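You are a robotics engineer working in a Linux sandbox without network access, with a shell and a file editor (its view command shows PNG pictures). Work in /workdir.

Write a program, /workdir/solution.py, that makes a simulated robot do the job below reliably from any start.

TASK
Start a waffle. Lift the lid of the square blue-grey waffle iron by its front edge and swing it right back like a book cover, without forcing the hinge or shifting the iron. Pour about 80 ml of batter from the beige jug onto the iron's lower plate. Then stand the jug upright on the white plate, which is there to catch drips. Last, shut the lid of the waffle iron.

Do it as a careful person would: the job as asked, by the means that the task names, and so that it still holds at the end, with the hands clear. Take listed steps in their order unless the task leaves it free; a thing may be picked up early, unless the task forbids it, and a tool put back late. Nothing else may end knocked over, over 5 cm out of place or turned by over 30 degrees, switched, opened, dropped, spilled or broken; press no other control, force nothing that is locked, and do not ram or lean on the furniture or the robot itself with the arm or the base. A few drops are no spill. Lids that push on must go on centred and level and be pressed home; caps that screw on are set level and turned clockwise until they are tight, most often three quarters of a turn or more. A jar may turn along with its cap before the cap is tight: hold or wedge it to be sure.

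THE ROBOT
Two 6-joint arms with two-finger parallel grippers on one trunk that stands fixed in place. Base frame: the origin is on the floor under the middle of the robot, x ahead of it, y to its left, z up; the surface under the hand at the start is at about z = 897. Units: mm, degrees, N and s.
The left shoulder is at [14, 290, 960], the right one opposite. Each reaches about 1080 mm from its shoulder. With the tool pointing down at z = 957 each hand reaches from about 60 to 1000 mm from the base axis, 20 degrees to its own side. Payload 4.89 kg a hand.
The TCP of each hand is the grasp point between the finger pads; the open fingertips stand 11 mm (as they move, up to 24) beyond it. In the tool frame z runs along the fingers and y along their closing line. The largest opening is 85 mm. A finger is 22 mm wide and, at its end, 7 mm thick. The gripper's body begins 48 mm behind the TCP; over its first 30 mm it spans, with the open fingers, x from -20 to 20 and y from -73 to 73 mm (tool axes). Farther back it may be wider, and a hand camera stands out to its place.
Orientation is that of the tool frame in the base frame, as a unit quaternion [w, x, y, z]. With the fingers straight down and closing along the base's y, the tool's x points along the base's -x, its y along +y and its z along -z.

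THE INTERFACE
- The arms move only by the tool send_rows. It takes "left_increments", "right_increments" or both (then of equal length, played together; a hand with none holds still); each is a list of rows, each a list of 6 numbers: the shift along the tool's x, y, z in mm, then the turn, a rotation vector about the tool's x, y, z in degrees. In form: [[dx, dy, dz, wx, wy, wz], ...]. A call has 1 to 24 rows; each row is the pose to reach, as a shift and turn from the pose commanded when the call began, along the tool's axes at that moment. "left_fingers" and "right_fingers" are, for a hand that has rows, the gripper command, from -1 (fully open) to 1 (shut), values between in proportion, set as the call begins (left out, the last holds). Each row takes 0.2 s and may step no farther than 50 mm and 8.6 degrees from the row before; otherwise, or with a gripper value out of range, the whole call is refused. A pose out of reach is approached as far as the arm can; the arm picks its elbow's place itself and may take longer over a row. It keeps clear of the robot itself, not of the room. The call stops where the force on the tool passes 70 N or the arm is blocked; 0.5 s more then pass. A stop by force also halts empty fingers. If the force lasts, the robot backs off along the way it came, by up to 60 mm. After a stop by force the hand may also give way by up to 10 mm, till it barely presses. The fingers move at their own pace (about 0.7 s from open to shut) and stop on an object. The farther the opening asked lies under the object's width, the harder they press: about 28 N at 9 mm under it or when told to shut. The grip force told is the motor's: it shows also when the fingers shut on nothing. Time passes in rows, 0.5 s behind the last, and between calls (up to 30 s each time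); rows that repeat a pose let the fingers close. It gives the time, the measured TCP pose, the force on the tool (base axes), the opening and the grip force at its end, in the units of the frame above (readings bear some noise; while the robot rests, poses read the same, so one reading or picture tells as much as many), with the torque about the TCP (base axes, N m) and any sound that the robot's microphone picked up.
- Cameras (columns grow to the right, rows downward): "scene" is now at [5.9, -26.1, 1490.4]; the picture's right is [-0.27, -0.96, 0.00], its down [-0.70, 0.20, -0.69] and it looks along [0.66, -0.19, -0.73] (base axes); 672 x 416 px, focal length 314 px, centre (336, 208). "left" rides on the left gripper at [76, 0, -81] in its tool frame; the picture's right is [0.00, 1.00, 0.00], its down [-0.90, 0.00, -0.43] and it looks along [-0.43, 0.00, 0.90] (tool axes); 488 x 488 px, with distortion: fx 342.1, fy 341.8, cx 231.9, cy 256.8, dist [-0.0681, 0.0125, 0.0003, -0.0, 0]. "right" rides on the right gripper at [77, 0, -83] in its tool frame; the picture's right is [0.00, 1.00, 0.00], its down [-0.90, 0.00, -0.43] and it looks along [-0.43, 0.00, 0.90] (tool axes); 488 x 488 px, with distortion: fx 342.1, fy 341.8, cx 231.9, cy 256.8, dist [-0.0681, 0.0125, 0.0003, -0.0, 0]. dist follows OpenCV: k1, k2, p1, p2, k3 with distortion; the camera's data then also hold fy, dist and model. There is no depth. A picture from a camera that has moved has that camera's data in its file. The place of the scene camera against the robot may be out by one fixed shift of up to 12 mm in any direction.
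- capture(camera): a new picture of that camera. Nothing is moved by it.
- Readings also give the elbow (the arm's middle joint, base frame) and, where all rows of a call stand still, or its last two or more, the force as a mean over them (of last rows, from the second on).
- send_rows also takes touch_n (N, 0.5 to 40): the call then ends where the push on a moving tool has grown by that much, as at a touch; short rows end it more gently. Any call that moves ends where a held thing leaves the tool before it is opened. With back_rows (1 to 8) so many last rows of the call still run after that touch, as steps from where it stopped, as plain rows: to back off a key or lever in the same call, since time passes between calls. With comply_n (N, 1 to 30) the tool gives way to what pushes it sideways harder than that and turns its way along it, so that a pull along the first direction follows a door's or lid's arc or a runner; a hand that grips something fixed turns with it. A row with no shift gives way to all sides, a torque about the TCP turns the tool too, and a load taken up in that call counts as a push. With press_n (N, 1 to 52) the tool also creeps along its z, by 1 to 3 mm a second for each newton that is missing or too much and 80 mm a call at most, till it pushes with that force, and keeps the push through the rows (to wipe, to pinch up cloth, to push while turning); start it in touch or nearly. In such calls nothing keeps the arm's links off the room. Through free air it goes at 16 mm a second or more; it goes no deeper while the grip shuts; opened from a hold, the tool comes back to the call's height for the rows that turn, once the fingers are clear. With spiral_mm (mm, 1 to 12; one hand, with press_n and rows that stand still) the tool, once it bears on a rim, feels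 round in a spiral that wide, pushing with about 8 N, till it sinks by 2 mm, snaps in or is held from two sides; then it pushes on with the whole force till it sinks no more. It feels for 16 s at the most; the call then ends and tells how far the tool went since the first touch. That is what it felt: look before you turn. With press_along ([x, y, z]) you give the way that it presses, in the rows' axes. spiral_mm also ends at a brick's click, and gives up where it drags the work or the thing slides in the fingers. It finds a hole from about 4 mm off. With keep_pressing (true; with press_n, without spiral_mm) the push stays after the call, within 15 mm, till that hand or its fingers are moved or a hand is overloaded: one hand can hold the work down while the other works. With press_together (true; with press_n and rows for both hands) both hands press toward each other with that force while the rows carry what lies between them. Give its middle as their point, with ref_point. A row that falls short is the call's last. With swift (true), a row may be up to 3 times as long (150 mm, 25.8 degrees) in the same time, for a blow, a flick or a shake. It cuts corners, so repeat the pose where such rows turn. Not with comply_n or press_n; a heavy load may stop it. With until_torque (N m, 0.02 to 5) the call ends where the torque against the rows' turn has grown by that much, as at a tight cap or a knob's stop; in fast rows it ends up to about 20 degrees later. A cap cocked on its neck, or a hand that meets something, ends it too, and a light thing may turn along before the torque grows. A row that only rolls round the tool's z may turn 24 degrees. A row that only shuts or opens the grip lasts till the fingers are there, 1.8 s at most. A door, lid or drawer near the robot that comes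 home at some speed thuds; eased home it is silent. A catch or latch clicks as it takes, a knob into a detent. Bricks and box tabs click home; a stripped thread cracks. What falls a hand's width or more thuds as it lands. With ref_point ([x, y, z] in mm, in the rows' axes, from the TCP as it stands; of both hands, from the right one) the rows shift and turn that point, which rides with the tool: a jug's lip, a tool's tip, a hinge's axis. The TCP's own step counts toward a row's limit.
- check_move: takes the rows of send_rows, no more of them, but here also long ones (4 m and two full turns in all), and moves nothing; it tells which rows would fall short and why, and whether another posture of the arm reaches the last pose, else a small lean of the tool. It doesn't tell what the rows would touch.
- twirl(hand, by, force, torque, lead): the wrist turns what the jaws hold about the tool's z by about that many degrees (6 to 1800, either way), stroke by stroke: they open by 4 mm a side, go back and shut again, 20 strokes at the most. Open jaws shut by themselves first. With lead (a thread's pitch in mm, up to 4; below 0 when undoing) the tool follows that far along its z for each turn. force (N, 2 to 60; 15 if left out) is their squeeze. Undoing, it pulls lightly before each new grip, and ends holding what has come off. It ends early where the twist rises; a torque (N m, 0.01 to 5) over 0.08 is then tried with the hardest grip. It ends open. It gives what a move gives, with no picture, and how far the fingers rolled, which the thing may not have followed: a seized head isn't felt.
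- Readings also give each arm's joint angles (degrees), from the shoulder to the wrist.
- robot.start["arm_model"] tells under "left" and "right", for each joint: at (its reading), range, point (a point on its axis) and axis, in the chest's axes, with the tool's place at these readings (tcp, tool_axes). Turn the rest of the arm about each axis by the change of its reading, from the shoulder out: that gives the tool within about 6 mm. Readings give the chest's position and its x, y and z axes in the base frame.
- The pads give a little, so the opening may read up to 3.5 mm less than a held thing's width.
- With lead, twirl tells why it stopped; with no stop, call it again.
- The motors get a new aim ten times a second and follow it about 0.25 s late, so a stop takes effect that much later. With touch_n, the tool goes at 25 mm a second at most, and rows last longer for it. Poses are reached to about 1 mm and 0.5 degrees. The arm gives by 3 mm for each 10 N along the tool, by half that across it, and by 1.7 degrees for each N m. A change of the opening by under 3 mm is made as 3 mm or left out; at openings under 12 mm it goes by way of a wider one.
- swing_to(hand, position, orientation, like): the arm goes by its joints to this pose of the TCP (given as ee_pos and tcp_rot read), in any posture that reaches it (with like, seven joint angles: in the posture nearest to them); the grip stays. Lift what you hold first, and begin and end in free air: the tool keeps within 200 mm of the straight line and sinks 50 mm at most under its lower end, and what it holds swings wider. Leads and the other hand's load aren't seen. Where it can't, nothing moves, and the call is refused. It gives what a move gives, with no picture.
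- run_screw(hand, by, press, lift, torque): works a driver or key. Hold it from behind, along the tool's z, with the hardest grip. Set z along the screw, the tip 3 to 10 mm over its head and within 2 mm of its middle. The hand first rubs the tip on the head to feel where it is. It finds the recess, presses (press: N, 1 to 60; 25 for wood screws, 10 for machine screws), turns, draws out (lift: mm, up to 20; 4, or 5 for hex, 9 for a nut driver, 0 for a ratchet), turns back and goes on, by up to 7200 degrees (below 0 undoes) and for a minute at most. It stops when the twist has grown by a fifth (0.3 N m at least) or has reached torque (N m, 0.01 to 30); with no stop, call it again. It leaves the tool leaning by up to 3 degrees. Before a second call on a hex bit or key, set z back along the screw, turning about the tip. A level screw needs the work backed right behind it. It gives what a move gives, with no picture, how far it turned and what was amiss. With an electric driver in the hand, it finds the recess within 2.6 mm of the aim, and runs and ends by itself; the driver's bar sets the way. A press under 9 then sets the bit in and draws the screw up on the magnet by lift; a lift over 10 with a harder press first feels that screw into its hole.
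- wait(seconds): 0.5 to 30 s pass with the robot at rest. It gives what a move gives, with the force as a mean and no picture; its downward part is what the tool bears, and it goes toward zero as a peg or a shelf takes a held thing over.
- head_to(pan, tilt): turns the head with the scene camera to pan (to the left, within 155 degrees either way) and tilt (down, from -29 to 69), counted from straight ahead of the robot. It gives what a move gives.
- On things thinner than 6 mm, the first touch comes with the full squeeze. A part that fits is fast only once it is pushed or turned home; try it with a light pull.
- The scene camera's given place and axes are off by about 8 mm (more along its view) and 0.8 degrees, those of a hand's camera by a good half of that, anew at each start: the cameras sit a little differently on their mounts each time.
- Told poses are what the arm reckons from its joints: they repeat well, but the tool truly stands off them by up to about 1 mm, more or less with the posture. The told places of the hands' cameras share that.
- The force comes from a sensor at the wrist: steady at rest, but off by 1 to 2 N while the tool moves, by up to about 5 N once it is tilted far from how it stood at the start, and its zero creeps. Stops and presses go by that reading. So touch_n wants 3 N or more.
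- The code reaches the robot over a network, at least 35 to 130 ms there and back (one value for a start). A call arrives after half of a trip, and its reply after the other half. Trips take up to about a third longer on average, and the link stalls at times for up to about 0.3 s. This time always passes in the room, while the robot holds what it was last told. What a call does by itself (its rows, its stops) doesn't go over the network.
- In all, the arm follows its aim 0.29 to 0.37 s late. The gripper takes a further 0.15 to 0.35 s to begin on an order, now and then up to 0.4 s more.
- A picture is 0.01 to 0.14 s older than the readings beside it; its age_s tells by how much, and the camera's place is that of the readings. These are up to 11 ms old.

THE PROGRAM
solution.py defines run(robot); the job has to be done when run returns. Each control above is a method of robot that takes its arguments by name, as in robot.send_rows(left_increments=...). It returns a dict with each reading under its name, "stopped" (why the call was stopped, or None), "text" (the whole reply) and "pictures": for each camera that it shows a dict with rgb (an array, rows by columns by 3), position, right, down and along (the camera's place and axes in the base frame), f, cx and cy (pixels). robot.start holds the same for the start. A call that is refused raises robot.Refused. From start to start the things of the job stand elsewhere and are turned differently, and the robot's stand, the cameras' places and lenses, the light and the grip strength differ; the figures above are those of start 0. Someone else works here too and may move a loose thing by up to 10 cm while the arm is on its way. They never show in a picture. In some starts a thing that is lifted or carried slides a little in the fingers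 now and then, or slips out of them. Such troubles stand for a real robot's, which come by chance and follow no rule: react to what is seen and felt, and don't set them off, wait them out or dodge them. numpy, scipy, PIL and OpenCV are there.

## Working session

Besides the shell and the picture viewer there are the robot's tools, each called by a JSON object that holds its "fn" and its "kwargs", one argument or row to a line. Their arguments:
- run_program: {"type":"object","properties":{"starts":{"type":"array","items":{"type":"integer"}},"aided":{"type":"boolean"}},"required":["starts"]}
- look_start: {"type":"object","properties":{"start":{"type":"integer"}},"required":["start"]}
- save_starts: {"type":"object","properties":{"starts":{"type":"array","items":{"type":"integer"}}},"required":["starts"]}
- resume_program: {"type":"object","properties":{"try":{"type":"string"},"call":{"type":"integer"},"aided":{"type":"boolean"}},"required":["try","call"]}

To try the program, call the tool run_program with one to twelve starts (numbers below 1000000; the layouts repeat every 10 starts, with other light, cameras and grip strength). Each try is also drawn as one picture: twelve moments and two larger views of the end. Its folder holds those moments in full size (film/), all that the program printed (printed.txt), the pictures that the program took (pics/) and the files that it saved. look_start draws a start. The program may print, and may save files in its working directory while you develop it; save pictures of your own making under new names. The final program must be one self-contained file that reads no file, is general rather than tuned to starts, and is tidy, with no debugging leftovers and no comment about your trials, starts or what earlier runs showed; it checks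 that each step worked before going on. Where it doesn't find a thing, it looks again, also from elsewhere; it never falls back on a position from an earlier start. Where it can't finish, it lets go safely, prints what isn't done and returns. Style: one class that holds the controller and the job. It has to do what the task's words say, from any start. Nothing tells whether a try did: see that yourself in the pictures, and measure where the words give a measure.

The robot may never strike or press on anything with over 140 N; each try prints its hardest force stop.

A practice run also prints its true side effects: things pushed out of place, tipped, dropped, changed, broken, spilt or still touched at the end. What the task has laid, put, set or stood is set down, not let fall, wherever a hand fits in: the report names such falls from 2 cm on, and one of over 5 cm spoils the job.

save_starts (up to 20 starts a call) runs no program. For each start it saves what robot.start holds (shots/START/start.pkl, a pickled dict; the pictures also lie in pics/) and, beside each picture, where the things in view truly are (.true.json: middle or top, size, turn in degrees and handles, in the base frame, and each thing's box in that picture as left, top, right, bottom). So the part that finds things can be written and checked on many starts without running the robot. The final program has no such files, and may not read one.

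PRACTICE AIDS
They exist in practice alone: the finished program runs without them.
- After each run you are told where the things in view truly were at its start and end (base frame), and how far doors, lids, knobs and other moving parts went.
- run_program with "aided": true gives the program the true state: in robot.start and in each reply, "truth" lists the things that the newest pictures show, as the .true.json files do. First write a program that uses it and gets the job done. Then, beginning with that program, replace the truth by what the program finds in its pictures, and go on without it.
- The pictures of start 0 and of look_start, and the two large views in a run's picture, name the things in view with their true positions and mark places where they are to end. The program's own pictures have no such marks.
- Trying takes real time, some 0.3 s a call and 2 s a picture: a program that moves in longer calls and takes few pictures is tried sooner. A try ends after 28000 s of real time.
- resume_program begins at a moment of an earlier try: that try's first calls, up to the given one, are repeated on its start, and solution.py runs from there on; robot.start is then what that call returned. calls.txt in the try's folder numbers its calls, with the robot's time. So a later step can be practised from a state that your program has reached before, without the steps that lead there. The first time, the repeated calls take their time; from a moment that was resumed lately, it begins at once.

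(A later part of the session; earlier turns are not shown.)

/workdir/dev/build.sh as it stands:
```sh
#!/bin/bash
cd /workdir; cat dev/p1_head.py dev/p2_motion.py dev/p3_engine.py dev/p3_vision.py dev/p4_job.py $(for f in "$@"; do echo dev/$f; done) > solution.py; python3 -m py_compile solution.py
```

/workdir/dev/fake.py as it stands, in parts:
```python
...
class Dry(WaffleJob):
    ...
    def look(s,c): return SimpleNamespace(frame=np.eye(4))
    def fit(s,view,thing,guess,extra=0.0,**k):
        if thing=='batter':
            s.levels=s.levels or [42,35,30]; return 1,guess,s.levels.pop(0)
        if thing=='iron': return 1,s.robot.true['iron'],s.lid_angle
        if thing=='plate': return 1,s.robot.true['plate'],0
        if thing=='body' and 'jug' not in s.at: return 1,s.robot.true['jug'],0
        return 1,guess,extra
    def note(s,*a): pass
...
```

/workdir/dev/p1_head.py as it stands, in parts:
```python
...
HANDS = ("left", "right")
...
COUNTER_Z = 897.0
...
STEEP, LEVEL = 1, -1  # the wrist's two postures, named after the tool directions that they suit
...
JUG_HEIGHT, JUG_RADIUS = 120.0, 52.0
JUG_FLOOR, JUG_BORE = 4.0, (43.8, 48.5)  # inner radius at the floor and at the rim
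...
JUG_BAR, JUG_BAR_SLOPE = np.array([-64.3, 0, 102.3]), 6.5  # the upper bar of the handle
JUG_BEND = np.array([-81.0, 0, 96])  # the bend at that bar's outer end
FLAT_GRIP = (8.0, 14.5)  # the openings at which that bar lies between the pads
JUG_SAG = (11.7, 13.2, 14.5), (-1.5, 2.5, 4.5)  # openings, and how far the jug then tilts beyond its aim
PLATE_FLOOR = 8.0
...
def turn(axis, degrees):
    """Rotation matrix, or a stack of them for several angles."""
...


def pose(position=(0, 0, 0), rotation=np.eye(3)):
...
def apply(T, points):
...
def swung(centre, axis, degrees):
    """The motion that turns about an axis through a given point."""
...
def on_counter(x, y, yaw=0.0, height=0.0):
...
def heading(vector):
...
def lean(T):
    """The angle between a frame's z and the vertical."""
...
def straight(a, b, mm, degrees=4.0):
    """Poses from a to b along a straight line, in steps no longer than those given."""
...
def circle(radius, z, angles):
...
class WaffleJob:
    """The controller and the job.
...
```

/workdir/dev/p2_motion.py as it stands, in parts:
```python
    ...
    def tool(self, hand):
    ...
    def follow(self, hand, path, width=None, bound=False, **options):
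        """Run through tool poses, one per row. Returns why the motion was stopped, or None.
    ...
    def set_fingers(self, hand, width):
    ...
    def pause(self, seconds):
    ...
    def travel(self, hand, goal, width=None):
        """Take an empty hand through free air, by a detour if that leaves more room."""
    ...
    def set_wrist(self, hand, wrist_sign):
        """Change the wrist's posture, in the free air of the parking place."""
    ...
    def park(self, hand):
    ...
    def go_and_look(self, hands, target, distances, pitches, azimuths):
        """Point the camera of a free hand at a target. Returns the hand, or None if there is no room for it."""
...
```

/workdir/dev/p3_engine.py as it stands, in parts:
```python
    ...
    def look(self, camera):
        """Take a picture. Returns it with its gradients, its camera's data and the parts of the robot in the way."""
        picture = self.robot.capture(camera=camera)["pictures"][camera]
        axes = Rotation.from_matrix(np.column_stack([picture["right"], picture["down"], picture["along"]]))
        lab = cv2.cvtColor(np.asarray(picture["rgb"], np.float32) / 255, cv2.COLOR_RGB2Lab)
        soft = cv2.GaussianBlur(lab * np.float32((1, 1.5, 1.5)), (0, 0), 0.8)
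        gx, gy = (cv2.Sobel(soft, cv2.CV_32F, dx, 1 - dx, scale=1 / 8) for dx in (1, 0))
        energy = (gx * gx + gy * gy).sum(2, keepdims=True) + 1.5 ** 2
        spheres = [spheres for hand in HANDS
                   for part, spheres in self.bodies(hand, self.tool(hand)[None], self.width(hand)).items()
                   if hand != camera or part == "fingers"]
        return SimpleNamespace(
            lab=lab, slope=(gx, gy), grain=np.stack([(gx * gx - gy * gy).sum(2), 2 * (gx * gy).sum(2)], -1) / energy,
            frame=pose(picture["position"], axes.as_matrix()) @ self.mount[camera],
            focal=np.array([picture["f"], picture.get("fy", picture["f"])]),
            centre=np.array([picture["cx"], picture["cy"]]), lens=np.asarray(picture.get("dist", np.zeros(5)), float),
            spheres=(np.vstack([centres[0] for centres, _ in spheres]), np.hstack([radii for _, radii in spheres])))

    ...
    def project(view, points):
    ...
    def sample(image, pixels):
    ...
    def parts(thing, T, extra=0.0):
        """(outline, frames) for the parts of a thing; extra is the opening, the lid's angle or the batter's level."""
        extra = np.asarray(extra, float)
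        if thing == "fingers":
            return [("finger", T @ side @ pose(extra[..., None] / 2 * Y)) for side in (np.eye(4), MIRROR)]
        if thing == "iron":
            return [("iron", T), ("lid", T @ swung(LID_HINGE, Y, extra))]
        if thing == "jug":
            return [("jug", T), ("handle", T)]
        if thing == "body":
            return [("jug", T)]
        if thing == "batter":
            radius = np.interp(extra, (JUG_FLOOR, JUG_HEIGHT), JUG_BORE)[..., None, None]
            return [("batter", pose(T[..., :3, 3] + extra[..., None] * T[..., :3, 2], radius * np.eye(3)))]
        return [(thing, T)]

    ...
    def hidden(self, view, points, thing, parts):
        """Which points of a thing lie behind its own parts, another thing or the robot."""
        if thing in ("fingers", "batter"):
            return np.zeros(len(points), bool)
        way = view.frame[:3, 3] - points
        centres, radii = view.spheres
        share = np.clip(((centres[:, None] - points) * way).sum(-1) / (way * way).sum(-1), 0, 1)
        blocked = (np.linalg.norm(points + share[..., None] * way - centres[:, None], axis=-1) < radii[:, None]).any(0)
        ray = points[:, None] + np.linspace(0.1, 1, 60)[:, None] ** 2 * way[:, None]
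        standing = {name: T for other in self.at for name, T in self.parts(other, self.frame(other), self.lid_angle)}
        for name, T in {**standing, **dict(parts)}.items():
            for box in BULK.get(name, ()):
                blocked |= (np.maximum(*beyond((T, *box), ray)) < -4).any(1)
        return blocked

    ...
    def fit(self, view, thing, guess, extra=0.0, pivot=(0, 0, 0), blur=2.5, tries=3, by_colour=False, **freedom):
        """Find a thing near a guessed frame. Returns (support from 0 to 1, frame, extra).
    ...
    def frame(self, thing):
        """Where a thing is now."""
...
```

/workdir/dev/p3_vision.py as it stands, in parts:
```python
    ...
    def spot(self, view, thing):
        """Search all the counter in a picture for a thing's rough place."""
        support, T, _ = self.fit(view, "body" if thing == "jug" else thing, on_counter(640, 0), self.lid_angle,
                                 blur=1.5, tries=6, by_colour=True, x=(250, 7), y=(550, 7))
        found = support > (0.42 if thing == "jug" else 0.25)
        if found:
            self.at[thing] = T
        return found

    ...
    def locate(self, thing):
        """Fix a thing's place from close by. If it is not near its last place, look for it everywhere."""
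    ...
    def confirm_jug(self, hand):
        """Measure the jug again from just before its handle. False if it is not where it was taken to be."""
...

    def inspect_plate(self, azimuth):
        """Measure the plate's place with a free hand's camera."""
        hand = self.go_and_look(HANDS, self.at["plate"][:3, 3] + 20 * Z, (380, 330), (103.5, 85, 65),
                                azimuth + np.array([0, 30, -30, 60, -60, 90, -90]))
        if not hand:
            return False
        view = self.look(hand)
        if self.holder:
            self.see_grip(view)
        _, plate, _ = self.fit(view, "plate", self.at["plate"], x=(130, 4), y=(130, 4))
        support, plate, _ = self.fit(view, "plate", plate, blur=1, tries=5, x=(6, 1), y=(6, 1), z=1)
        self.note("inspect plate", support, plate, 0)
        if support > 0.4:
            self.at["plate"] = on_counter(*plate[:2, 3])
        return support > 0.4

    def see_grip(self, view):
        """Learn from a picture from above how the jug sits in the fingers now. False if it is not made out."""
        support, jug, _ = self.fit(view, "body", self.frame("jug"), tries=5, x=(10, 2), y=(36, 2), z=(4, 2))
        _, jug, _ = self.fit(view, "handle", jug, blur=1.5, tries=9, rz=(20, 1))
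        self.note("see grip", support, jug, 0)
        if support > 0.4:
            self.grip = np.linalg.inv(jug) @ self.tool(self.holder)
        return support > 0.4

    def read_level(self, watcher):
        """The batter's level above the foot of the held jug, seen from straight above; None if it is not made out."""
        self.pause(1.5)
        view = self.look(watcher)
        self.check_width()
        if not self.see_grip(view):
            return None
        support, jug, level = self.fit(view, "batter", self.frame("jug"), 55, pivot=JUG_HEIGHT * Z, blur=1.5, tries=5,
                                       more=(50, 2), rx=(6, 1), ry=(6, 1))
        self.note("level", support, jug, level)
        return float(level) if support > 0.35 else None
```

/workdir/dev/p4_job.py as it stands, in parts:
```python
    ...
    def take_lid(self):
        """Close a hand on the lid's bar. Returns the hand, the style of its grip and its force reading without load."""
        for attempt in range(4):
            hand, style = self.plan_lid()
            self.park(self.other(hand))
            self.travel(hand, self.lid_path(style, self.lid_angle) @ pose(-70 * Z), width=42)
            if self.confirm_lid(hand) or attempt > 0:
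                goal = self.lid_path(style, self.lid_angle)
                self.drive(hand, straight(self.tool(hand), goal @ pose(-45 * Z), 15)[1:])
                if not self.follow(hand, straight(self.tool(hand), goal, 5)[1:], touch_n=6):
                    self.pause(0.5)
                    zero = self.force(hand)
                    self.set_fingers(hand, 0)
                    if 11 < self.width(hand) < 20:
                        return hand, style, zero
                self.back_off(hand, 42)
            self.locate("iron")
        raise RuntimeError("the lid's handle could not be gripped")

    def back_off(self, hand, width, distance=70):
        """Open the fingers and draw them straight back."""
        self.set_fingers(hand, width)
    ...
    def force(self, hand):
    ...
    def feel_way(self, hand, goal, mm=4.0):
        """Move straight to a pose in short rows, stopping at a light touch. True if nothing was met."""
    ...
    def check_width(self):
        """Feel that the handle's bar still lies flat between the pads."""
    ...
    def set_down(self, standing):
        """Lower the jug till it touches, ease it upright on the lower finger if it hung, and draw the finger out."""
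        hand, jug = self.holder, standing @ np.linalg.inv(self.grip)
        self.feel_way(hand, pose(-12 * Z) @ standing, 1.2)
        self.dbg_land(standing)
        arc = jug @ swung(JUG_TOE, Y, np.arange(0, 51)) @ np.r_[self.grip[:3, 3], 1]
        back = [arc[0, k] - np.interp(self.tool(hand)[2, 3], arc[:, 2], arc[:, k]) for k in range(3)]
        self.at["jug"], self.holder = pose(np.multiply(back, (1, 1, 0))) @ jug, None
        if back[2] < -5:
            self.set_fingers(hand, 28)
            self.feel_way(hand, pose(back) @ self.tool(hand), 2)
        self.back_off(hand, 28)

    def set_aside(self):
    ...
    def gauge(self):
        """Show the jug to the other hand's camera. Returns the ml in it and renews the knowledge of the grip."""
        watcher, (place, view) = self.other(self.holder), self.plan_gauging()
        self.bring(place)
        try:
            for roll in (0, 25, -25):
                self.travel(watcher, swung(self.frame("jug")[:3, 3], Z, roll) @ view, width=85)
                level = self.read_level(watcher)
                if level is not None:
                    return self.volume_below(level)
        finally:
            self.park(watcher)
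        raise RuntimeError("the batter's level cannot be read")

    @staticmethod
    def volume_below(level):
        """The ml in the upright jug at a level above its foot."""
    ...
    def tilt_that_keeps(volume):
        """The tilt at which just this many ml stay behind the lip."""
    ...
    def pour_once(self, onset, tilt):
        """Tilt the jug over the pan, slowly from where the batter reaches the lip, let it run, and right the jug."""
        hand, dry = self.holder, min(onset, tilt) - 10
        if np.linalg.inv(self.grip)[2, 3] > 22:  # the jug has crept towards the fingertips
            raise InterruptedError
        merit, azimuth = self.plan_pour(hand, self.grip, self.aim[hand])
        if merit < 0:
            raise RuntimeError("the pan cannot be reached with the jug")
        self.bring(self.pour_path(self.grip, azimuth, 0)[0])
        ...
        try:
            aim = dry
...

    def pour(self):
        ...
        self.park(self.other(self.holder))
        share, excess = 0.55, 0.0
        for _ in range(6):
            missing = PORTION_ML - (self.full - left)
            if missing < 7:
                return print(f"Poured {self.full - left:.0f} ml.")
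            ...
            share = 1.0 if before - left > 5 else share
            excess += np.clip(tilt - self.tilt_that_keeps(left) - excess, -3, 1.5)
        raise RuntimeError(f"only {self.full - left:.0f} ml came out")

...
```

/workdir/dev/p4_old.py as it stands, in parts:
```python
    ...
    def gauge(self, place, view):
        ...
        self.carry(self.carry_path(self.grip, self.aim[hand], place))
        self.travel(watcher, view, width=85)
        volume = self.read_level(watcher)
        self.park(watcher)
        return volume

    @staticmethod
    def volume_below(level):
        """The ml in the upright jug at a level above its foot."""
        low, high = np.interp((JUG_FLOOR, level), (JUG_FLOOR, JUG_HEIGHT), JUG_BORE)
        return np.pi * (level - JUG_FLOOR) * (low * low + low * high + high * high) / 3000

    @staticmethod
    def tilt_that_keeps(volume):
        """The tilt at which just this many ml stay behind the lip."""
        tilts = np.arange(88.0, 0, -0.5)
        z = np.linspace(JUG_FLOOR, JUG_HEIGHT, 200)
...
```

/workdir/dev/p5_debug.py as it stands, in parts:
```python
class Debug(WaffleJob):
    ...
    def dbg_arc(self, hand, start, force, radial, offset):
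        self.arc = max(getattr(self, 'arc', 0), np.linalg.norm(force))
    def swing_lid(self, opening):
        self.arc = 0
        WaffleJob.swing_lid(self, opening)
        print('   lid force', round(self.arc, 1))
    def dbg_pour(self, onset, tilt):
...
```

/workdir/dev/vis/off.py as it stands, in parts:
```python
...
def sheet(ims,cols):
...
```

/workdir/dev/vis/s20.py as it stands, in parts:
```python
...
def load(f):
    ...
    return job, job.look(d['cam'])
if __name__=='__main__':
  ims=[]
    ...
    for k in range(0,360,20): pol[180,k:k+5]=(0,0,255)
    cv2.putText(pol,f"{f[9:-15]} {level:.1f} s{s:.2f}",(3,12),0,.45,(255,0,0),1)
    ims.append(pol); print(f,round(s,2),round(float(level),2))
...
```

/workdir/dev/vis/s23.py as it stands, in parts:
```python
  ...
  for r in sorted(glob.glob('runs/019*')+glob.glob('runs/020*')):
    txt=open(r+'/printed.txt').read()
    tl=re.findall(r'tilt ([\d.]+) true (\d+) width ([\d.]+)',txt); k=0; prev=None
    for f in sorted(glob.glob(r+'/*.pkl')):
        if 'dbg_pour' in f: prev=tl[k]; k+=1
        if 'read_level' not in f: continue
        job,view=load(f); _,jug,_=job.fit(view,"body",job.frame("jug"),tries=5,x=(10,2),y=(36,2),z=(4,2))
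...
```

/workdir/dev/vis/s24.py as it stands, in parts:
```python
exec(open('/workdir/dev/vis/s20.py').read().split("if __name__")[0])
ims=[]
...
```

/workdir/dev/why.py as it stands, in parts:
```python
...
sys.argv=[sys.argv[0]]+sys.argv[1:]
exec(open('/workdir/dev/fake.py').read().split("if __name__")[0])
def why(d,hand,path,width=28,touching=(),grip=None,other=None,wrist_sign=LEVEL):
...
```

View /workdir/dev/v.png

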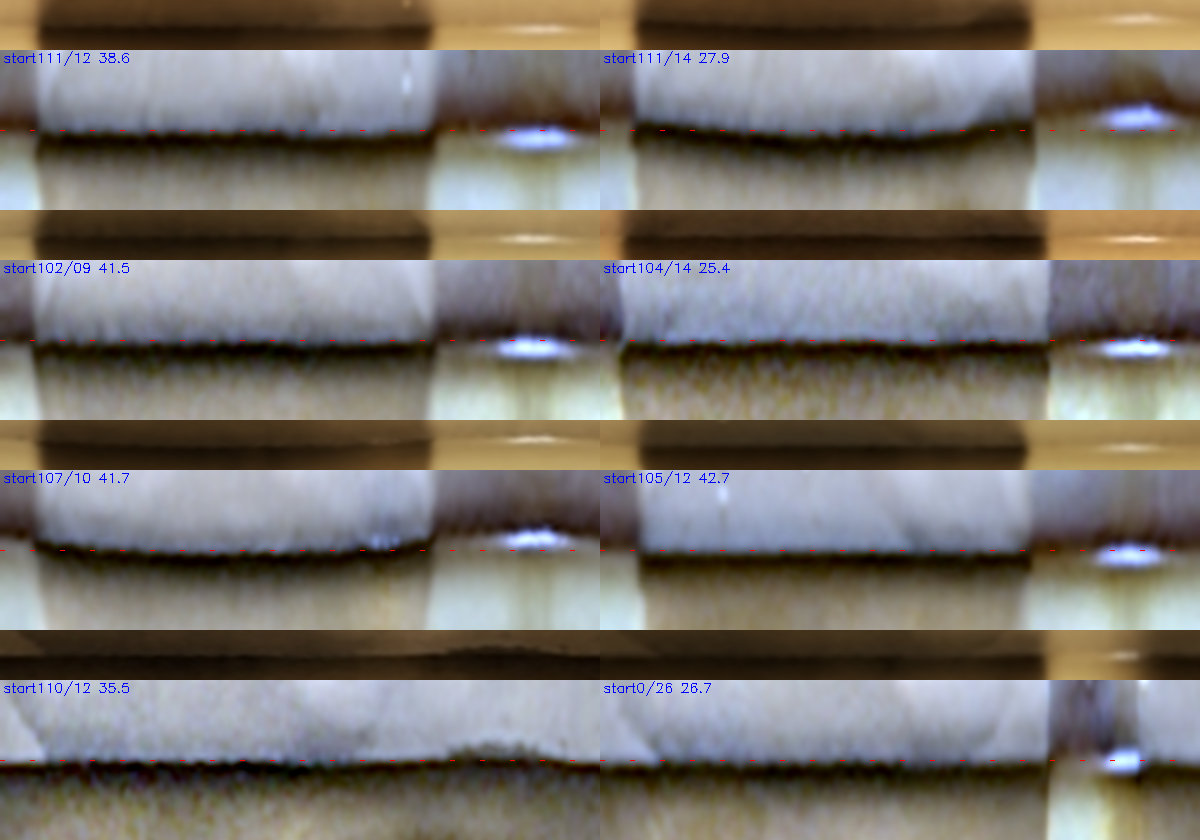

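```bash
cd /workdir; python3 - <<'E'
p='dev/p3_engine.py'; s=open(p).read()
s=s.replace('''        if thing in ("fingers", "batter"):
            return np.zeros(len(points), bool)
''','''        if thing == "fingers":
            return np.zeros(len(points), bool)
        if thing == "batter":  # its shore shows as a dark line only where no lamp shines on it
            light = self.sample(cv2.dilate(view.lab[..., 0], np.ones((9, 9))), self.project(view, points[None]))[0]
            return light > 1.7 * np.percentile(light, 25)
''')
open(p,'w').write(s)
E
cat > dev/vis/s25.py <<'E'
exec(open('/workdir/dev/vis/s20.py').read().split("if __name__")[0])
import re
def keeps(t):
    v=np.linspace(50,350,61); return np.interp(-t,[-WaffleJob.tilt_that_keeps(x) for x in v],v)
ims=[];res=[]
for r in sorted(sum([glob.glob(a) for a in sys.argv[1:]],[])):
    txt=open(r+'/printed.txt').read()
    tl=re.findall(r'tilt ([\d.]+) true (\d+) width ([\d.]+)',txt); k=0; prev=None; full=None
    for f in sorted(glob.glob(r+'/*.pkl')):
        if 'dbg_pour' in f: prev=tl[k]; k+=1
        if 'read_level' not in f: continue
        job,view=load(f)
        if job.d['cam']==job.holder: continue
        _,jug,_=job.fit(view,"body",job.frame("jug"),tries=5,x=(10,2),y=(36,2),z=(4,2))
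        s,jug,level=job.fit(view,"batter",jug,55,pivot=JUG_HEIGHT*Z,blur=1.5,tries=5,more=(50,2),rx=(6,1),ry=(6,1))
        v=job.volume_below(level); full=full or v
        ex=''
        if prev: ex=f"target {prev[0]} true {prev[1]} w {prev[2]} equiv {job.tilt_that_keeps(v):.2f} true-equiv {int(prev[1])-job.tilt_that_keeps(v):.2f} target-equiv {float(prev[0])-job.tilt_that_keeps(v):.2f}"
        print(f[5:-15],f"{s:.2f} level {level:.1f} lean {lean(jug):.1f} ml {v:.0f} poured {full-v:.0f}",ex); prev=None
        c=jug[:3,3]+level*jug[:3,2]; r0=np.interp(level,(JUG_FLOOR,JUG_HEIGHT),JUG_BORE)
        rad=r0+np.arange(-4,4,0.1); ang=np.arange(0,360,1.2)
        P=c+rad[:,None,None]*circle(1.,0.,ang)[None]
        pol=cv2.remap(job.robot.pic['rgb'].astype(np.float32),*np.moveaxis(job.project(view,P).astype(np.float32),-1,0),cv2.INTER_CUBIC)[::-1,:,::-1]
        pol=cv2.GaussianBlur(pol,(0,0),sigmaX=1.5,sigmaY=0.1)
        n=np.log(pol+3); n=n-n.mean(0,keepdims=True); n=n/ (n.std((0,2),keepdims=True)+0.01)
        n=np.clip(128+60*n,0,255).astype(np.uint8).copy()
        for kk in range(0,300,20): n[40,kk:kk+4]=(0,0,255)
        cv2.putText(n,f"{f[9:-15]} {level:.1f}",(3,12),0,.4,(255,0,0),1); ims.append(n)
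sheet(ims,4)
E
python3 dev/vis/s25.py 'runs/019*' 'runs/020*'
```

```text
019_start0/09 0.77 level 37.7 lean 1.1 ml 209 poured 0 
019_start0/13 0.71 level 37.5 lean 2.6 ml 208 poured 1 target 60.21 true 58 w 11.2 equiv 59.27 true-equiv -1.27 target-equiv 0.94
019_start0/18 0.74 level 38.0 lean 0.7 ml 212 poured -2 
019_start0/22 0.69 level 37.0 lean 1.2 ml 205 poured 5 target 60.11 true 59 w 11.7 equiv 59.52 true-equiv -0.52 target-equiv 0.59
019_start0/26 0.77 level 26.7 lean 1.1 ml 140 poured 69 target 66.3 true 65 w 11.2 equiv 64.86 true-equiv 0.14 target-equiv 1.44
019_start0/30 0.77 level 24.9 lean 1.1 ml 128 poured 81 target 67.2 true 66 w 11.2 equiv 65.90 true-equiv 0.10 target-equiv 1.30
019_start3/10 0.72 level 44.2 lean 1.2 ml 252 poured 0 
019_start3/14 0.72 level 43.4 lean 1.1 ml 246 poured 5 target 56.78 true 55 w 11.7 equiv 56.43 true-equiv -1.43 target-equiv 0.35
019_start3/18 0.72 level 35.2 lean 1.5 ml 194 poured 58 target 62.05 true 60 w 11.2 equiv 60.39 true-equiv -0.39 target-equiv 1.66
019_start3/22 0.74 level 31.6 lean 1.7 ml 170 poured 81 target 63.69 true 62 w 11.2 equiv 62.25 true-equiv -0.25 target-equiv 1.44
020_start100/09 0.79 level 39.5 lean 1.4 ml 221 poured 0 
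020_start100/12 0.76 level 33.6 lean 1.3 ml 183 poured 38 target 61.67 true 61 w 12.9 equiv 61.19 true-equiv -0.19 target-equiv 0.48
020_start100/14 0.78 level 27.8 lean 1.5 ml 147 poured 75 target 65.16 true 64 w 12.9 equiv 64.25 true-equiv -0.25 target-equiv 0.91
020_start101/11 0.75 level 40.0 lean 0.4 ml 224 poured 0 
020_start101/14 0.73 level 34.1 lean 0.5 ml 186 poured 38 target 61.47 true 61 w 12.0 equiv 60.96 true-equiv 0.04 target-equiv 0.51
020_start101/16 0.75 level 28.1 lean 1.5 ml 148 poured 76 target 65.01 true 64 w 12.0 equiv 64.13 true-equiv -0.13 target-equiv 0.88
020_start102/09 0.74 level 41.6 lean 0.5 ml 234 poured 0 
020_start102/12 0.73 level 36.1 lean 0.5 ml 200 poured 35 target 60.65 true 60 w 12.2 equiv 59.93 true-equiv 0.07 target-equiv 0.72
020_start102/14 0.74 level 29.7 lean 0.5 ml 159 poured 76 target 64.31 true 64 w 12.2 equiv 63.23 true-equiv 0.77 target-equiv 1.08
020_start103/10 0.74 level 37.4 lean 0.9 ml 207 poured 0 
020_start103/13 0.77 level 31.6 lean 0.0 ml 171 poured 37 target 62.83 true 63 w 12.2 equiv 62.24 true-equiv 0.76 target-equiv 0.59
020_start103/15 0.75 level 24.6 lean 0.1 ml 127 poured 81 target 66.55 true 67 w 11.9 equiv 66.05 true-equiv 0.95 target-equiv 0.50
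020_start104/09 0.71 level 37.1 lean 0.2 ml 206 poured 0 
020_start104/12 0.68 level 30.4 lean 0.2 ml 163 poured 43 target 62.93 true 63 w 12.0 equiv 62.87 true-equiv 0.13 target-equiv 0.06
020_start104/14 0.77 level 25.4 lean 0.5 ml 131 poured 74 target 66.22 true 66 w 12.0 equiv 65.62 true-equiv 0.38 target-equiv 0.60
020_start105/09 0.70 level 48.7 lean 1.2 ml 281 poured 0 
020_start105/12 0.75 level 42.7 lean 1.1 ml 241 poured 39 target 57.1 true 56 w 12.9 equiv 56.80 true-equiv -0.80 target-equiv 0.30
020_start105/14 0.75 level 36.8 lean 1.1 ml 204 poured 77 target 60.13 true 59 w 12.9 equiv 59.61 true-equiv -0.61 target-equiv 0.52
020_start107/10 0.73 level 44.9 lean 0.6 ml 256 poured 0 
020_start107/13 0.74 level 36.4 lean 1.4 ml 201 poured 55 target 60.57 true 60 w 12.0 equiv 59.80 true-equiv 0.20 target-equiv 0.77
020_start107/15 0.75 level 28.9 lean 2.2 ml 154 poured 102 target 64.3 true 64 w 11.2 equiv 63.66 true-equiv 0.34 target-equiv 0.64
020_start108/09 0.74 level 39.3 lean 0.9 ml 220 poured 0 
020_start108/12 0.75 level 33.9 lean 0.3 ml 185 poured 34 target 61.62 true 61 w 12.3 equiv 61.06 true-equiv -0.06 target-equiv 0.56
020_start108/14 0.77 level 27.4 lean 0.4 ml 144 poured 75 target 65.3 true 65 w 12.3 equiv 64.48 true-equiv 0.52 target-equiv 0.82
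020_start109/12 0.77 level 42.2 lean 1.7 ml 239 poured 0 
020_start109/15 0.77 level 36.0 lean 1.4 ml 198 poured 40 target 60.27 true 60 w 11.2 equiv 60.02 true-equiv -0.02 target-equiv 0.25
020_start109/17 0.80 level 35.7 lean 2.9 ml 197 poured 42 target 63.54 true 58 w 14.0 equiv 60.14 true-equiv -2.14 target-equiv 3.40
020_start109/19 0.80 level 35.0 lean 1.8 ml 192 poured 46 target 65.04 true 60 w 13.5 equiv 60.50 true-equiv -0.50 target-equiv 4.54
020_start109/21 0.77 level 30.4 lean 3.2 ml 163 poured 75 target 66.54 true 63 w 13.3 equiv 62.85 true-equiv 0.15 target-equiv 3.69
020_start110/09 0.77 level 42.5 lean 0.6 ml 240 poured 0 
020_start110/12 0.68 level 35.3 lean 0.5 ml 194 poured 46 target 60.21 true 60 w 12.4 equiv 60.35 true-equiv -0.35 target-equiv -0.14
020_start110/14 0.75 level 31.4 lean 0.7 ml 169 poured 71 target 63.09 true 62 w 12.4 equiv 62.34 true-equiv -0.34 target-equiv 0.75
020_start110/16 0.78 level 28.8 lean 0.7 ml 153 poured 87 target 63.89 true 64 w 12.0 equiv 63.71 true-equiv 0.29 target-equiv 0.18
020_start111/09 0.75 level 44.1 lean 0.6 ml 251 poured 0 
020_start111/12 0.76 level 38.5 lean 0.3 ml 214 poured 36 target 59.36 true 59 w 12.4 equiv 58.78 true-equiv 0.22 target-equiv 0.58
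020_start111/14 0.67 level 31.5 lean 2.3 ml 170 poured 81 target 62.84 true 63 w 11.2 equiv 62.31 true-equiv 0.69 target-equiv 0.53
```

View /workdir/dev/v.png

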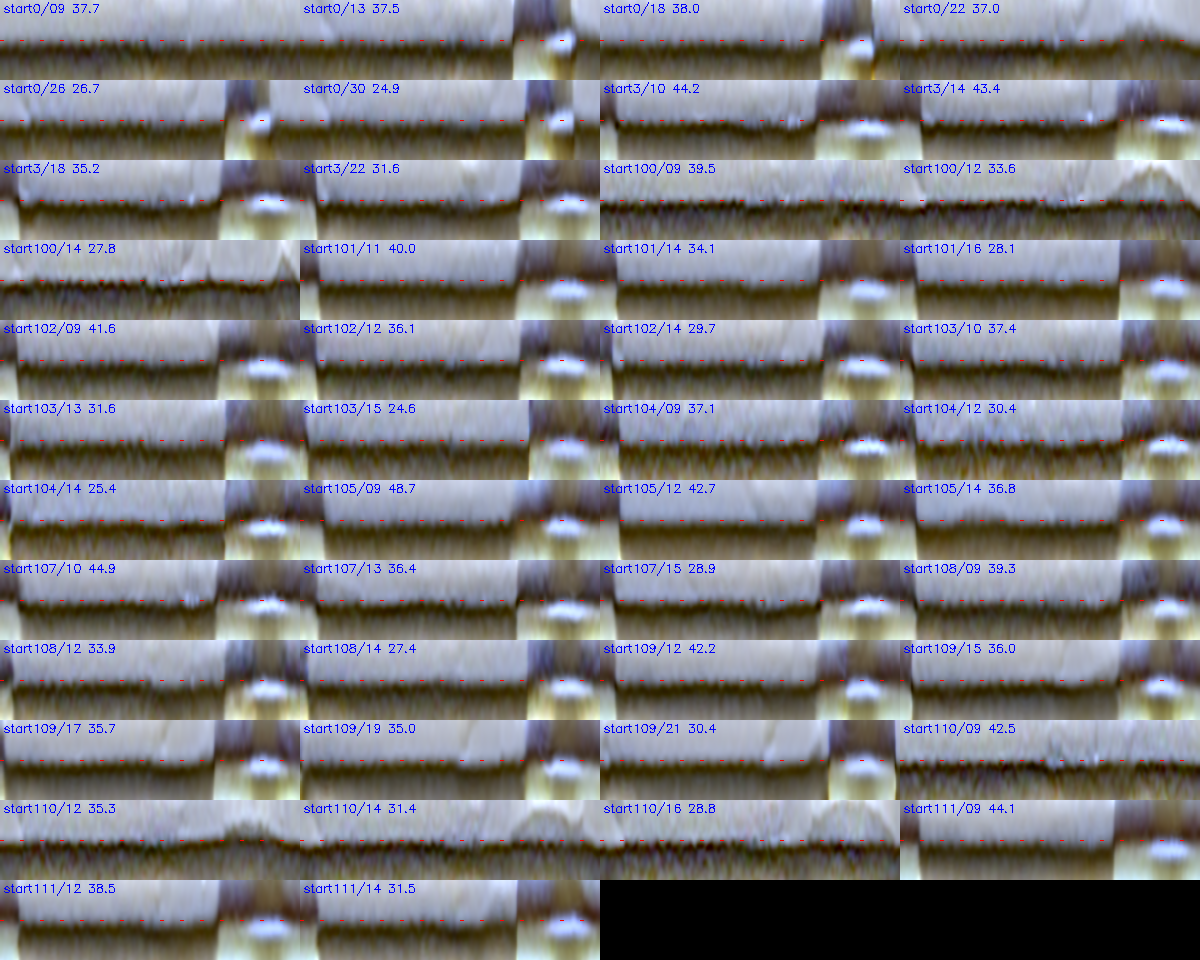

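```bash
cd /workdir; cp dev/p3_vision.py dev/p3_vision_020.py; cp dev/p4_job.py dev/p4_job_020.py; python3 - <<'E'
def sub(p,a,b):
    s=open(p).read(); assert s.count(a)==1,(p,a,s.count(a)); open(p,'w').write(s.replace(a,b))
H,E,V,J='dev/p1_head.py','dev/p3_engine.py','dev/p3_vision.py','dev/p4_job.py'
sub(H,"JUG_SAG = (11.7, 13.2, 14.5), (-1.5, 2.5, 4.5)","FIRM_DEPTH = (-6.0, 12.0)  # and the places of its bend along the fingers at which it does\nJUG_SAG = (11.7, 12.9, 14.5), (-1.5, 1.2, 4.0)")
sub(E,'''and the parts of the robot in the way."""''','''and what may be in the way."""''')
sub(E,'''            spheres=(np.vstack([centres[0] for centres, _ in spheres]), np.hstack([radii for _, radii in spheres])))''',
'''            spheres=(np.vstack([centres[0] for centres, _ in spheres]), np.hstack([radii for _, radii in spheres])),
            parts=[part for thing in self.at for part in self.parts(thing, self.frame(thing), self.lid_angle)])''')
sub(E,'''        standing = {name: T for other in self.at for name, T in self.parts(other, self.frame(other), self.lid_angle)}
        for name, T in {**standing, **dict(parts)}.items():''','''        for name, T in dict(view.parts + parts).items():''')
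sub(V,'''rough place."""
''','''rough place."""
        view.parts = []  # a place behind another thing must not pass for lack of edges to check
''')
sub(V,'''        self.locate("iron")
        self.room = self.at["iron"]
''','''        self.locate("iron")
        self.room = self.at["iron"]
        self.locate("jug")
        self.locate("plate")
''')
s=open(V).read(); i=s.index("    def inspect_plate")
s=s[:i]+'''    def inspect_plate(self, azimuth):
        """Measure the plate's place from above, or from the side under the jug if that is held over it."""
        pitches = (103.5, 85, 65)
        if self.holder:
            azimuth += heading(self.aim[self.holder][:3, 2]) + (70 if self.holder == "left" else -70)
            pitches = (55, 65)
        hand = self.go_and_look(HANDS, self.at["plate"][:3, 3] + 20 * Z, (380, 330), pitches,
                                azimuth + np.array([0, 30, -30, 60, -60, 90, -90]))
        if not hand:
            return False
        view = self.look(hand)
        guesses = self.at["plate"], self.fit(view, "plate", self.at["plate"], x=(130, 4), y=(130, 4))[1]
        support, plate, _ = max((self.fit(view, "plate", T, blur=1, tries=5, x=(6, 1), y=(6, 1), z=1) for T in guesses),
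                                key=lambda fit: fit[0])
        self.note("inspect plate", support, plate, 0)
        if support > 0.4:
            self.at["plate"] = on_counter(*plate[:2, 3])
        return support > 0.4

    def see_grip(self, rim):
        """Learn how the jug sits in the fingers, from the middle of its rim and the holding hand's view of its handle."""
        jug = self.frame("jug")
        support, seen, _ = self.fit(self.look(self.holder), "handle", jug, pivot=JUG_BAR, tries=4,
                                    x=(6, 2), y=(24, 2), z=2, rx=3, ry=(9, 1.5), rz=10)
        rim, bend = apply(np.linalg.inv(jug), [rim, apply(seen if support > 0.4 else jug, [JUG_BEND])[0]])
        self.grip = np.linalg.inv(pose(rim * (1, 1, 0), turn(Z, heading(rim - bend)))) @ self.grip
        self.note("see grip", support, self.frame("jug"), apply(np.linalg.inv(self.grip), [JUG_BEND])[0, 2])

    def read_level(self, watcher):
        """The batter's level above the foot of the held jug, seen from straight above; None if it is not made out."""
        self.pause(1.5)
        view = self.look(watcher)
        self.check_width()
        support, jug, _ = self.fit(view, "body", self.frame("jug"), tries=5, x=(10, 2), y=(36, 2), z=(6, 2))
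        if support < 0.4:
            return None
        self.see_grip(apply(jug, [JUG_HEIGHT * Z])[0])
        support, jug, level = self.fit(view, "batter", jug, 55, pivot=JUG_HEIGHT * Z, blur=1.5, tries=5,
                                       more=(50, 2), rx=(6, 1), ry=(6, 1))
        self.note("level", support, jug, level)
        return float(level) if support > 0.45 else None
'''
open(V,'w').write(s)
sub(J,'''        """Lower the jug till it touches, ease it upright on the lower finger if it hung, and draw the finger out."""''',
'''        """Lower the jug till it touches, ease it upright on the lower finger, and draw the fingers off its handle."""''')
sub(J,'''        if back[2] < -5:
            self.set_fingers(hand, 28)
            self.feel_way(hand, pose(back) @ self.tool(hand), 2)
        self.back_off(hand, 28)
''','''        self.set_fingers(hand, 34)
        self.feel_way(hand, pose(back) @ self.tool(hand), 2)
        self.back_off(hand, 34)
''')
sub(J,'''        try:
            for roll in (0, 25, -25):
                self.travel(watcher, swung(self.frame("jug")[:3, 3], Z, roll) @ view, width=85)
                level = self.read_level(watcher)
                if level is not None:
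                    return self.volume_below(level)
        finally:
            self.park(watcher)
        raise RuntimeError("the batter's level cannot be read")
''','''        self.travel(watcher, view, width=85)
        levels = []
        try:
            for height in (0, 12, 24, 36, 48):
                self.follow(watcher, straight(self.tool(watcher), pose(height * Z) @ view, 12)[1:])
                level = self.read_level(watcher)
                levels += [] if level is None else [level]
                if len(levels) > 2 or len(levels) == 2 and np.ptp(levels) < 1:
                    break
        finally:
            self.park(watcher)
        if not levels:
            raise RuntimeError("the batter's level cannot be read")
        return self.volume_below(np.median(levels))
''')
sub(J,'''        if np.linalg.inv(self.grip)[2, 3] > 22:  # the jug has crept towards the fingertips
''','''        if not FIRM_DEPTH[0] < apply(np.linalg.inv(self.grip), [JUG_BEND])[0, 2] < FIRM_DEPTH[1]:
''')
sub(J,"share, excess = 0.55, 0.0","share, excess = 0.55, 0.65")
sub(J,"if missing < 7:","if missing < 8:")
sub(J,"excess += np.clip(tilt - self.tilt_that_keeps(left) - excess, -3, 1.5)","excess += np.clip((tilt - self.tilt_that_keeps(left) - excess) / 2, -2, 1.5)")
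D='dev/p5_debug.py'
sub(D,"        self.arc = max(getattr(self, 'arc', 0), np.linalg.norm(force))","        self.arc = max(getattr(self, 'arc', 0), np.linalg.norm(force)); self.arcs.append((round(start), round(force @ radial), round(force[1]), round(force @ np.cross(Y, radial))))")
sub(D,"        self.arc = 0\n","        self.arc = 0; self.arcs = []\n")
sub(D,"round(self.arc, 1))","round(self.arc, 1), self.arcs if self.arc > 9 else '')")
sub('dev/fake.py',"s.levels=s.levels or [42,35,30]","s.levels=s.levels or [42,42,35,35,30,30]")
E
python3 dev/fake.py 0 10 | cut -c1-220; cat dev/mk.py
```

```text
0 [-186. -328.] -100 [-230.  100.] lid l (35, 0, 1, 0) | jug 34 r 90 az -10 | gauge 0 30 | gauge 0 30 | gauge 0 30 | lid r (48, 0, -1, -15) 124 334 2.2
1 [-299. -216.] -106 [-265.  123.] lid l (35, 0, 1, 0) | jug 23 l 80 az -26 | gauge 0 -30 | gauge 0 -30 | gauge 0 -30 | lid l (60, 0, -1, 0) 130 352 1.9
2 [-214. -148.] -61 [-252.   93.] lid l (35, 0, 1, 0) | jug 35 r 90 az 29 | gauge 0 30 | gauge 0 30 | gauge 0 30 | lid l (60, 0, -1, -15) 121 333 1.7
3 [-262. -196.] -102 [-230.  100.] lid l (35, 0, 1, 0) | jug 4 l 80 az -22 | TURN l 15 | jug 28 l 90 az -27 | gauge 0 -30 | gauge 0 0 | gauge 0 0 | lid r (48, 0, -1, -15) 139 383 2.2
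4 [-228. -267.] 122 [-265.  122.] lid l (35, 0, 1, 0) | jug 25 r -90 az 32 | gauge 0 30 | gauge 0 30 | gauge 0 30 | lid l (60, 0, -1, 0) 127 329 2.1
5 [-229. -317.] 101 [-264.   69.] lid l (35, 0, 1, 0) | jug 9 r -100 az 1 | gauge 0 0 | gauge 0 0 | gauge 0 0 | lid l (48, 25, 1, -15) 121 324 2.3
6 [-181. -192.] 14 [-262.  121.] lid l (35, 0, 1, 0) | jug 35 l -90 az -76 | gauge 124 -60 | gauge 124 -60 | gauge 124 -60 | lid l (60, 0, -1, 0) 120 318 2.4
7 [-243. -118.] -10 [-230.  100.] lid l (35, 0, 1, 0) | TURN l 15 | jug 33 l -90 az -85 | gauge 0 -60 | gauge 0 -60 | gauge 0 -60 | lid r (48, 0, -1, -15) 133 377 2.4
8 [-272. -138.] -120 [-230.  100.] lid l (35, 0, 1, 15) | jug 35 l 90 az -30 | gauge 0 -30 | gauge 0 0 | gauge 0 0 | lid l (60, 0, -1, -15) 123 325 1.7
9 [-282. -163.] -130 [-254.  146.] lid l (35, 0, 1, 0) | jug 34 l 90 az -40 | gauge 147 -30 | gauge 147 0 | gauge 147 0 | lid l (60, 0, -1, 0) 127 322 2.1
"""mk.py pkl body.py : builds solution.py that restores the state saved in a pkl and runs body(job)"""
import sys,pickle,subprocess,numpy as np
d=pickle.load(open(sys.argv[1],'rb'))
def r(v):
    if isinstance(v,np.ndarray): return 'np.array(%r)'%v.tolist()
    if isinstance(v,dict): return '{'+','.join('%r:%s'%(k,r(x)) for k,x in v.items())+'}'
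    return repr(v)
subprocess.run(['dev/build.sh','p5_debug.py'])
open('solution.py','a').write(open(sys.argv[2]).read()+f'''

def run(robot):
    np.set_printoptions(precision=1, suppress=True, linewidth=200)
    job = Debug(robot)
    job.mount, job.at, job.holder, job.grip, job.lid_angle = {r(d['mount'])}, {r(d['at'])}, {r(d['holder'])}, {r(d['grip'])}, {float(d['lid'])}
    job.room = job.at.get('iron')
    body(job)
''')
```

```bash
cd /workdir; cat > /tmp/body.py <<'E'

def body(job):
    hand = job.holder
    job.grip[2, 3] = JUG_BAR[2]
    here = job.tool(hand)
    job.see_grip(apply(job.frame('jug'), [JUG_HEIGHT * Z])[0])
    T = pose((COUNTER_Z + PLATE_FLOOR - job.frame('jug')[2, 3]) * Z) @ here
    real = job.set_fingers
    def sf(h, w):
        job.look(h); real(h, w); job.look(h); print(job.seen.get('batter jug'))
    job.set_fingers = sf
    job.set_down(T)
    job.set_fingers = real
    job.look(hand); print(job.seen.get('batter jug'))
    job.confirm_jug(hand)
    job.set_wrist(hand, STEEP)
    job.locate('jug')
E
python3 dev/mk.py runs/020_start109/22_inspect_plate.pkl /tmp/body.py
```

```text
(no output)
```

{"fn": "resume_program", "kwargs": {
  "try": "020_start109",
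  "call": 150,
  "aided": true
}}

```text
start 109: the program ran to its end; ended at 399 s after 17 calls; force stops 0; side effects: none; picture: runs/021_start109/film.png
truly, at the start (base frame, mm): waffle iron lid middle [766.0, 100.0, 979.0], turned to -0.0 degrees (shut 0.0, open 100.0); batter jug middle [501.0, -47.0, 957.0], turned -130.0 degrees; waffle iron middle [761.0, 100.0, 929.0], turned -90.0 degrees; side plate middle [516.0, 246.0, 908.0], turned 5.0 degrees; sandwich middle [527.0, 469.0, 931.0], turned -90.0 degrees
truly, at the end (base frame, mm): waffle iron lid middle [896.0, 100.0, 1069.0], turned to 98.0 degrees (shut 0.0, open 100.0); batter jug middle [499.0, 272.0, 965.0], turned -60.0 degrees; waffle iron middle [761.0, 100.0, 929.0], turned -90.0 degrees; side plate middle [516.0, 246.0, 908.0], turned 5.0 degrees; sandwich press switch middle [659.0, 360.0, 925.0], turned to -7.0 degrees (shut -7.0, open 7.0); sandwich middle [527.0, 469.0, 931.0], turned -90.0 degrees; sandwich board middle [530.0, 469.0, 903.0], turned -90.0 degrees; waffle iron switch middle [640.0, 32.0, 915.0], turned to -25.0 degrees (shut -25.0, open 25.0); sandwich press lid middle [773.0, 470.0, 990.0], turned to -0.0 degrees (shut 0.0, open 100.0); sandwich press middle [796.0, 470.0, 931.0], turned -90.0 degrees; soda bottle cap middle [710.0, -635.0, 1110.0], turned 90.0 degrees
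truly, parts that move: waffle iron lid turns from 0 (shut) to 100 (open) degrees: -0 at the start, -0 to 98 on the way, 98 at the end; citrus press ram slides from 0 (shut) to 70 (open) mm: -0 at the start, -0 to -0 on the way, -0 at the end; waffle iron switch turns from -25 (shut) to 25 (open) degrees: -25 at the start, -25 to -25 on the way, -25 at the end; sandwich press switch turns from -7 (shut) to 7 (open) degrees: -7 at the start, -7 to -7 on the way, -7 at the end; citrus press lever turns from 0 (shut) to 90 (open) degrees: -0 at the start, -0 to -0 on the way, -0 at the end; sandwich press lid turns from 0 (shut) to 100 (open) degrees: -0 at the start, -0 to -0 on the way, -0 at the end; tableware top drawer slides from 0 (shut) to 440 (open) mm: 0 at the start, 0 to 0 on the way, 0 at the end; toaster lever slides from 0 (shut) to 76 (open) mm: -0 at the start, -0 to -0 on the way, -0 at the end
375 see grip 0.64 -22.07 err [ 2.  -3.8  1.7] yaw 0.5 tilt 0.2 true 4 | grip [ 1.5 18.1 -0. ] [  0.    0.  -14.2] w 13.3
   landed stopped in row 14 (l [0.2 0.5 7.8] 10.9
{'name': 'batter jug', 'centre': [501.0, 265.0, 965.0], 'size': [146.0, 104.0, 120.0], 'yaw': -65.0, 'tilt': 0, 'foot_top_z': [905.0, 1025.0]}
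{'name': 'batter jug', 'centre': [499.0, 268.0, 966.0], 'size': [146.0, 104.0, 120.0], 'yaw': -65.0, 'tilt': 3, 'foot_top_z': [902.0, 1030.0]}
{'name': 'batter jug', 'centre': [499.0, 272.0, 965.0], 'size': [146.0, 104.0, 120.0], 'yaw': -60.0, 'tilt': 0, 'foot_top_z': [905.0, 1025.0]}
386 confirm jug 0.63 0 err [0.3 0.2 0.8] yaw -0.3 tilt 0.2 true 0
399 inspect jug 0.68 0.71 err [-0.9 -0.3  0.8] yaw -0.2 tilt 0.2 true 0
```

```bash
cd /workdir; ls runs/021_start109/*.pkl; python3 dev/pk.py 3 0.85 runs/021_start109/0[1-6]*.pkl
```

```text
runs/021_start109/01_see_grip.pkl
runs/021_start109/02_sf.pkl
runs/021_start109/03_sf.pkl
runs/021_start109/04_sf.pkl
runs/021_start109/05_sf.pkl
runs/021_start109/06_body.pkl
runs/021_start109/07_confirm_jug.pkl
runs/021_start109/08_inspect_jug.pkl
```

View /workdir/dev/v.png

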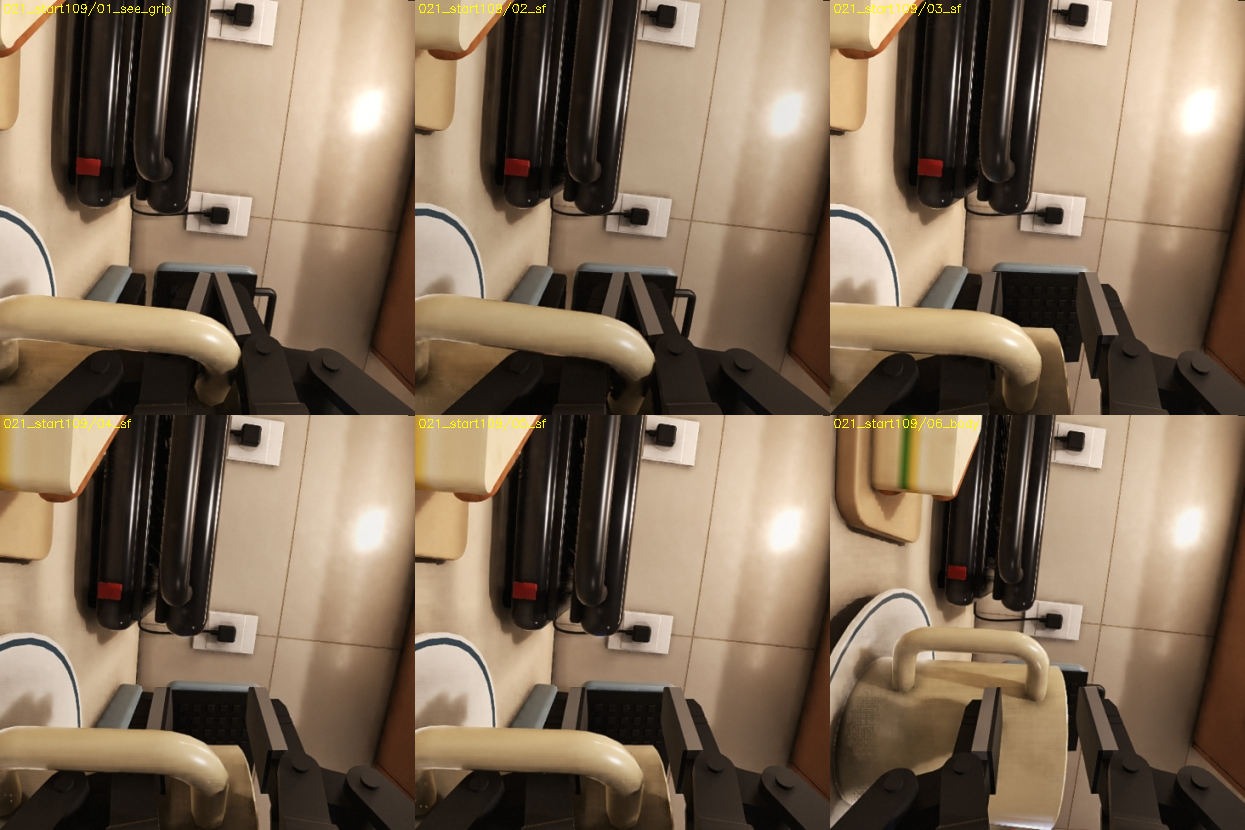

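```bash
cd /workdir; dev/build.sh p5_debug.py
```

```text
(no output)
```

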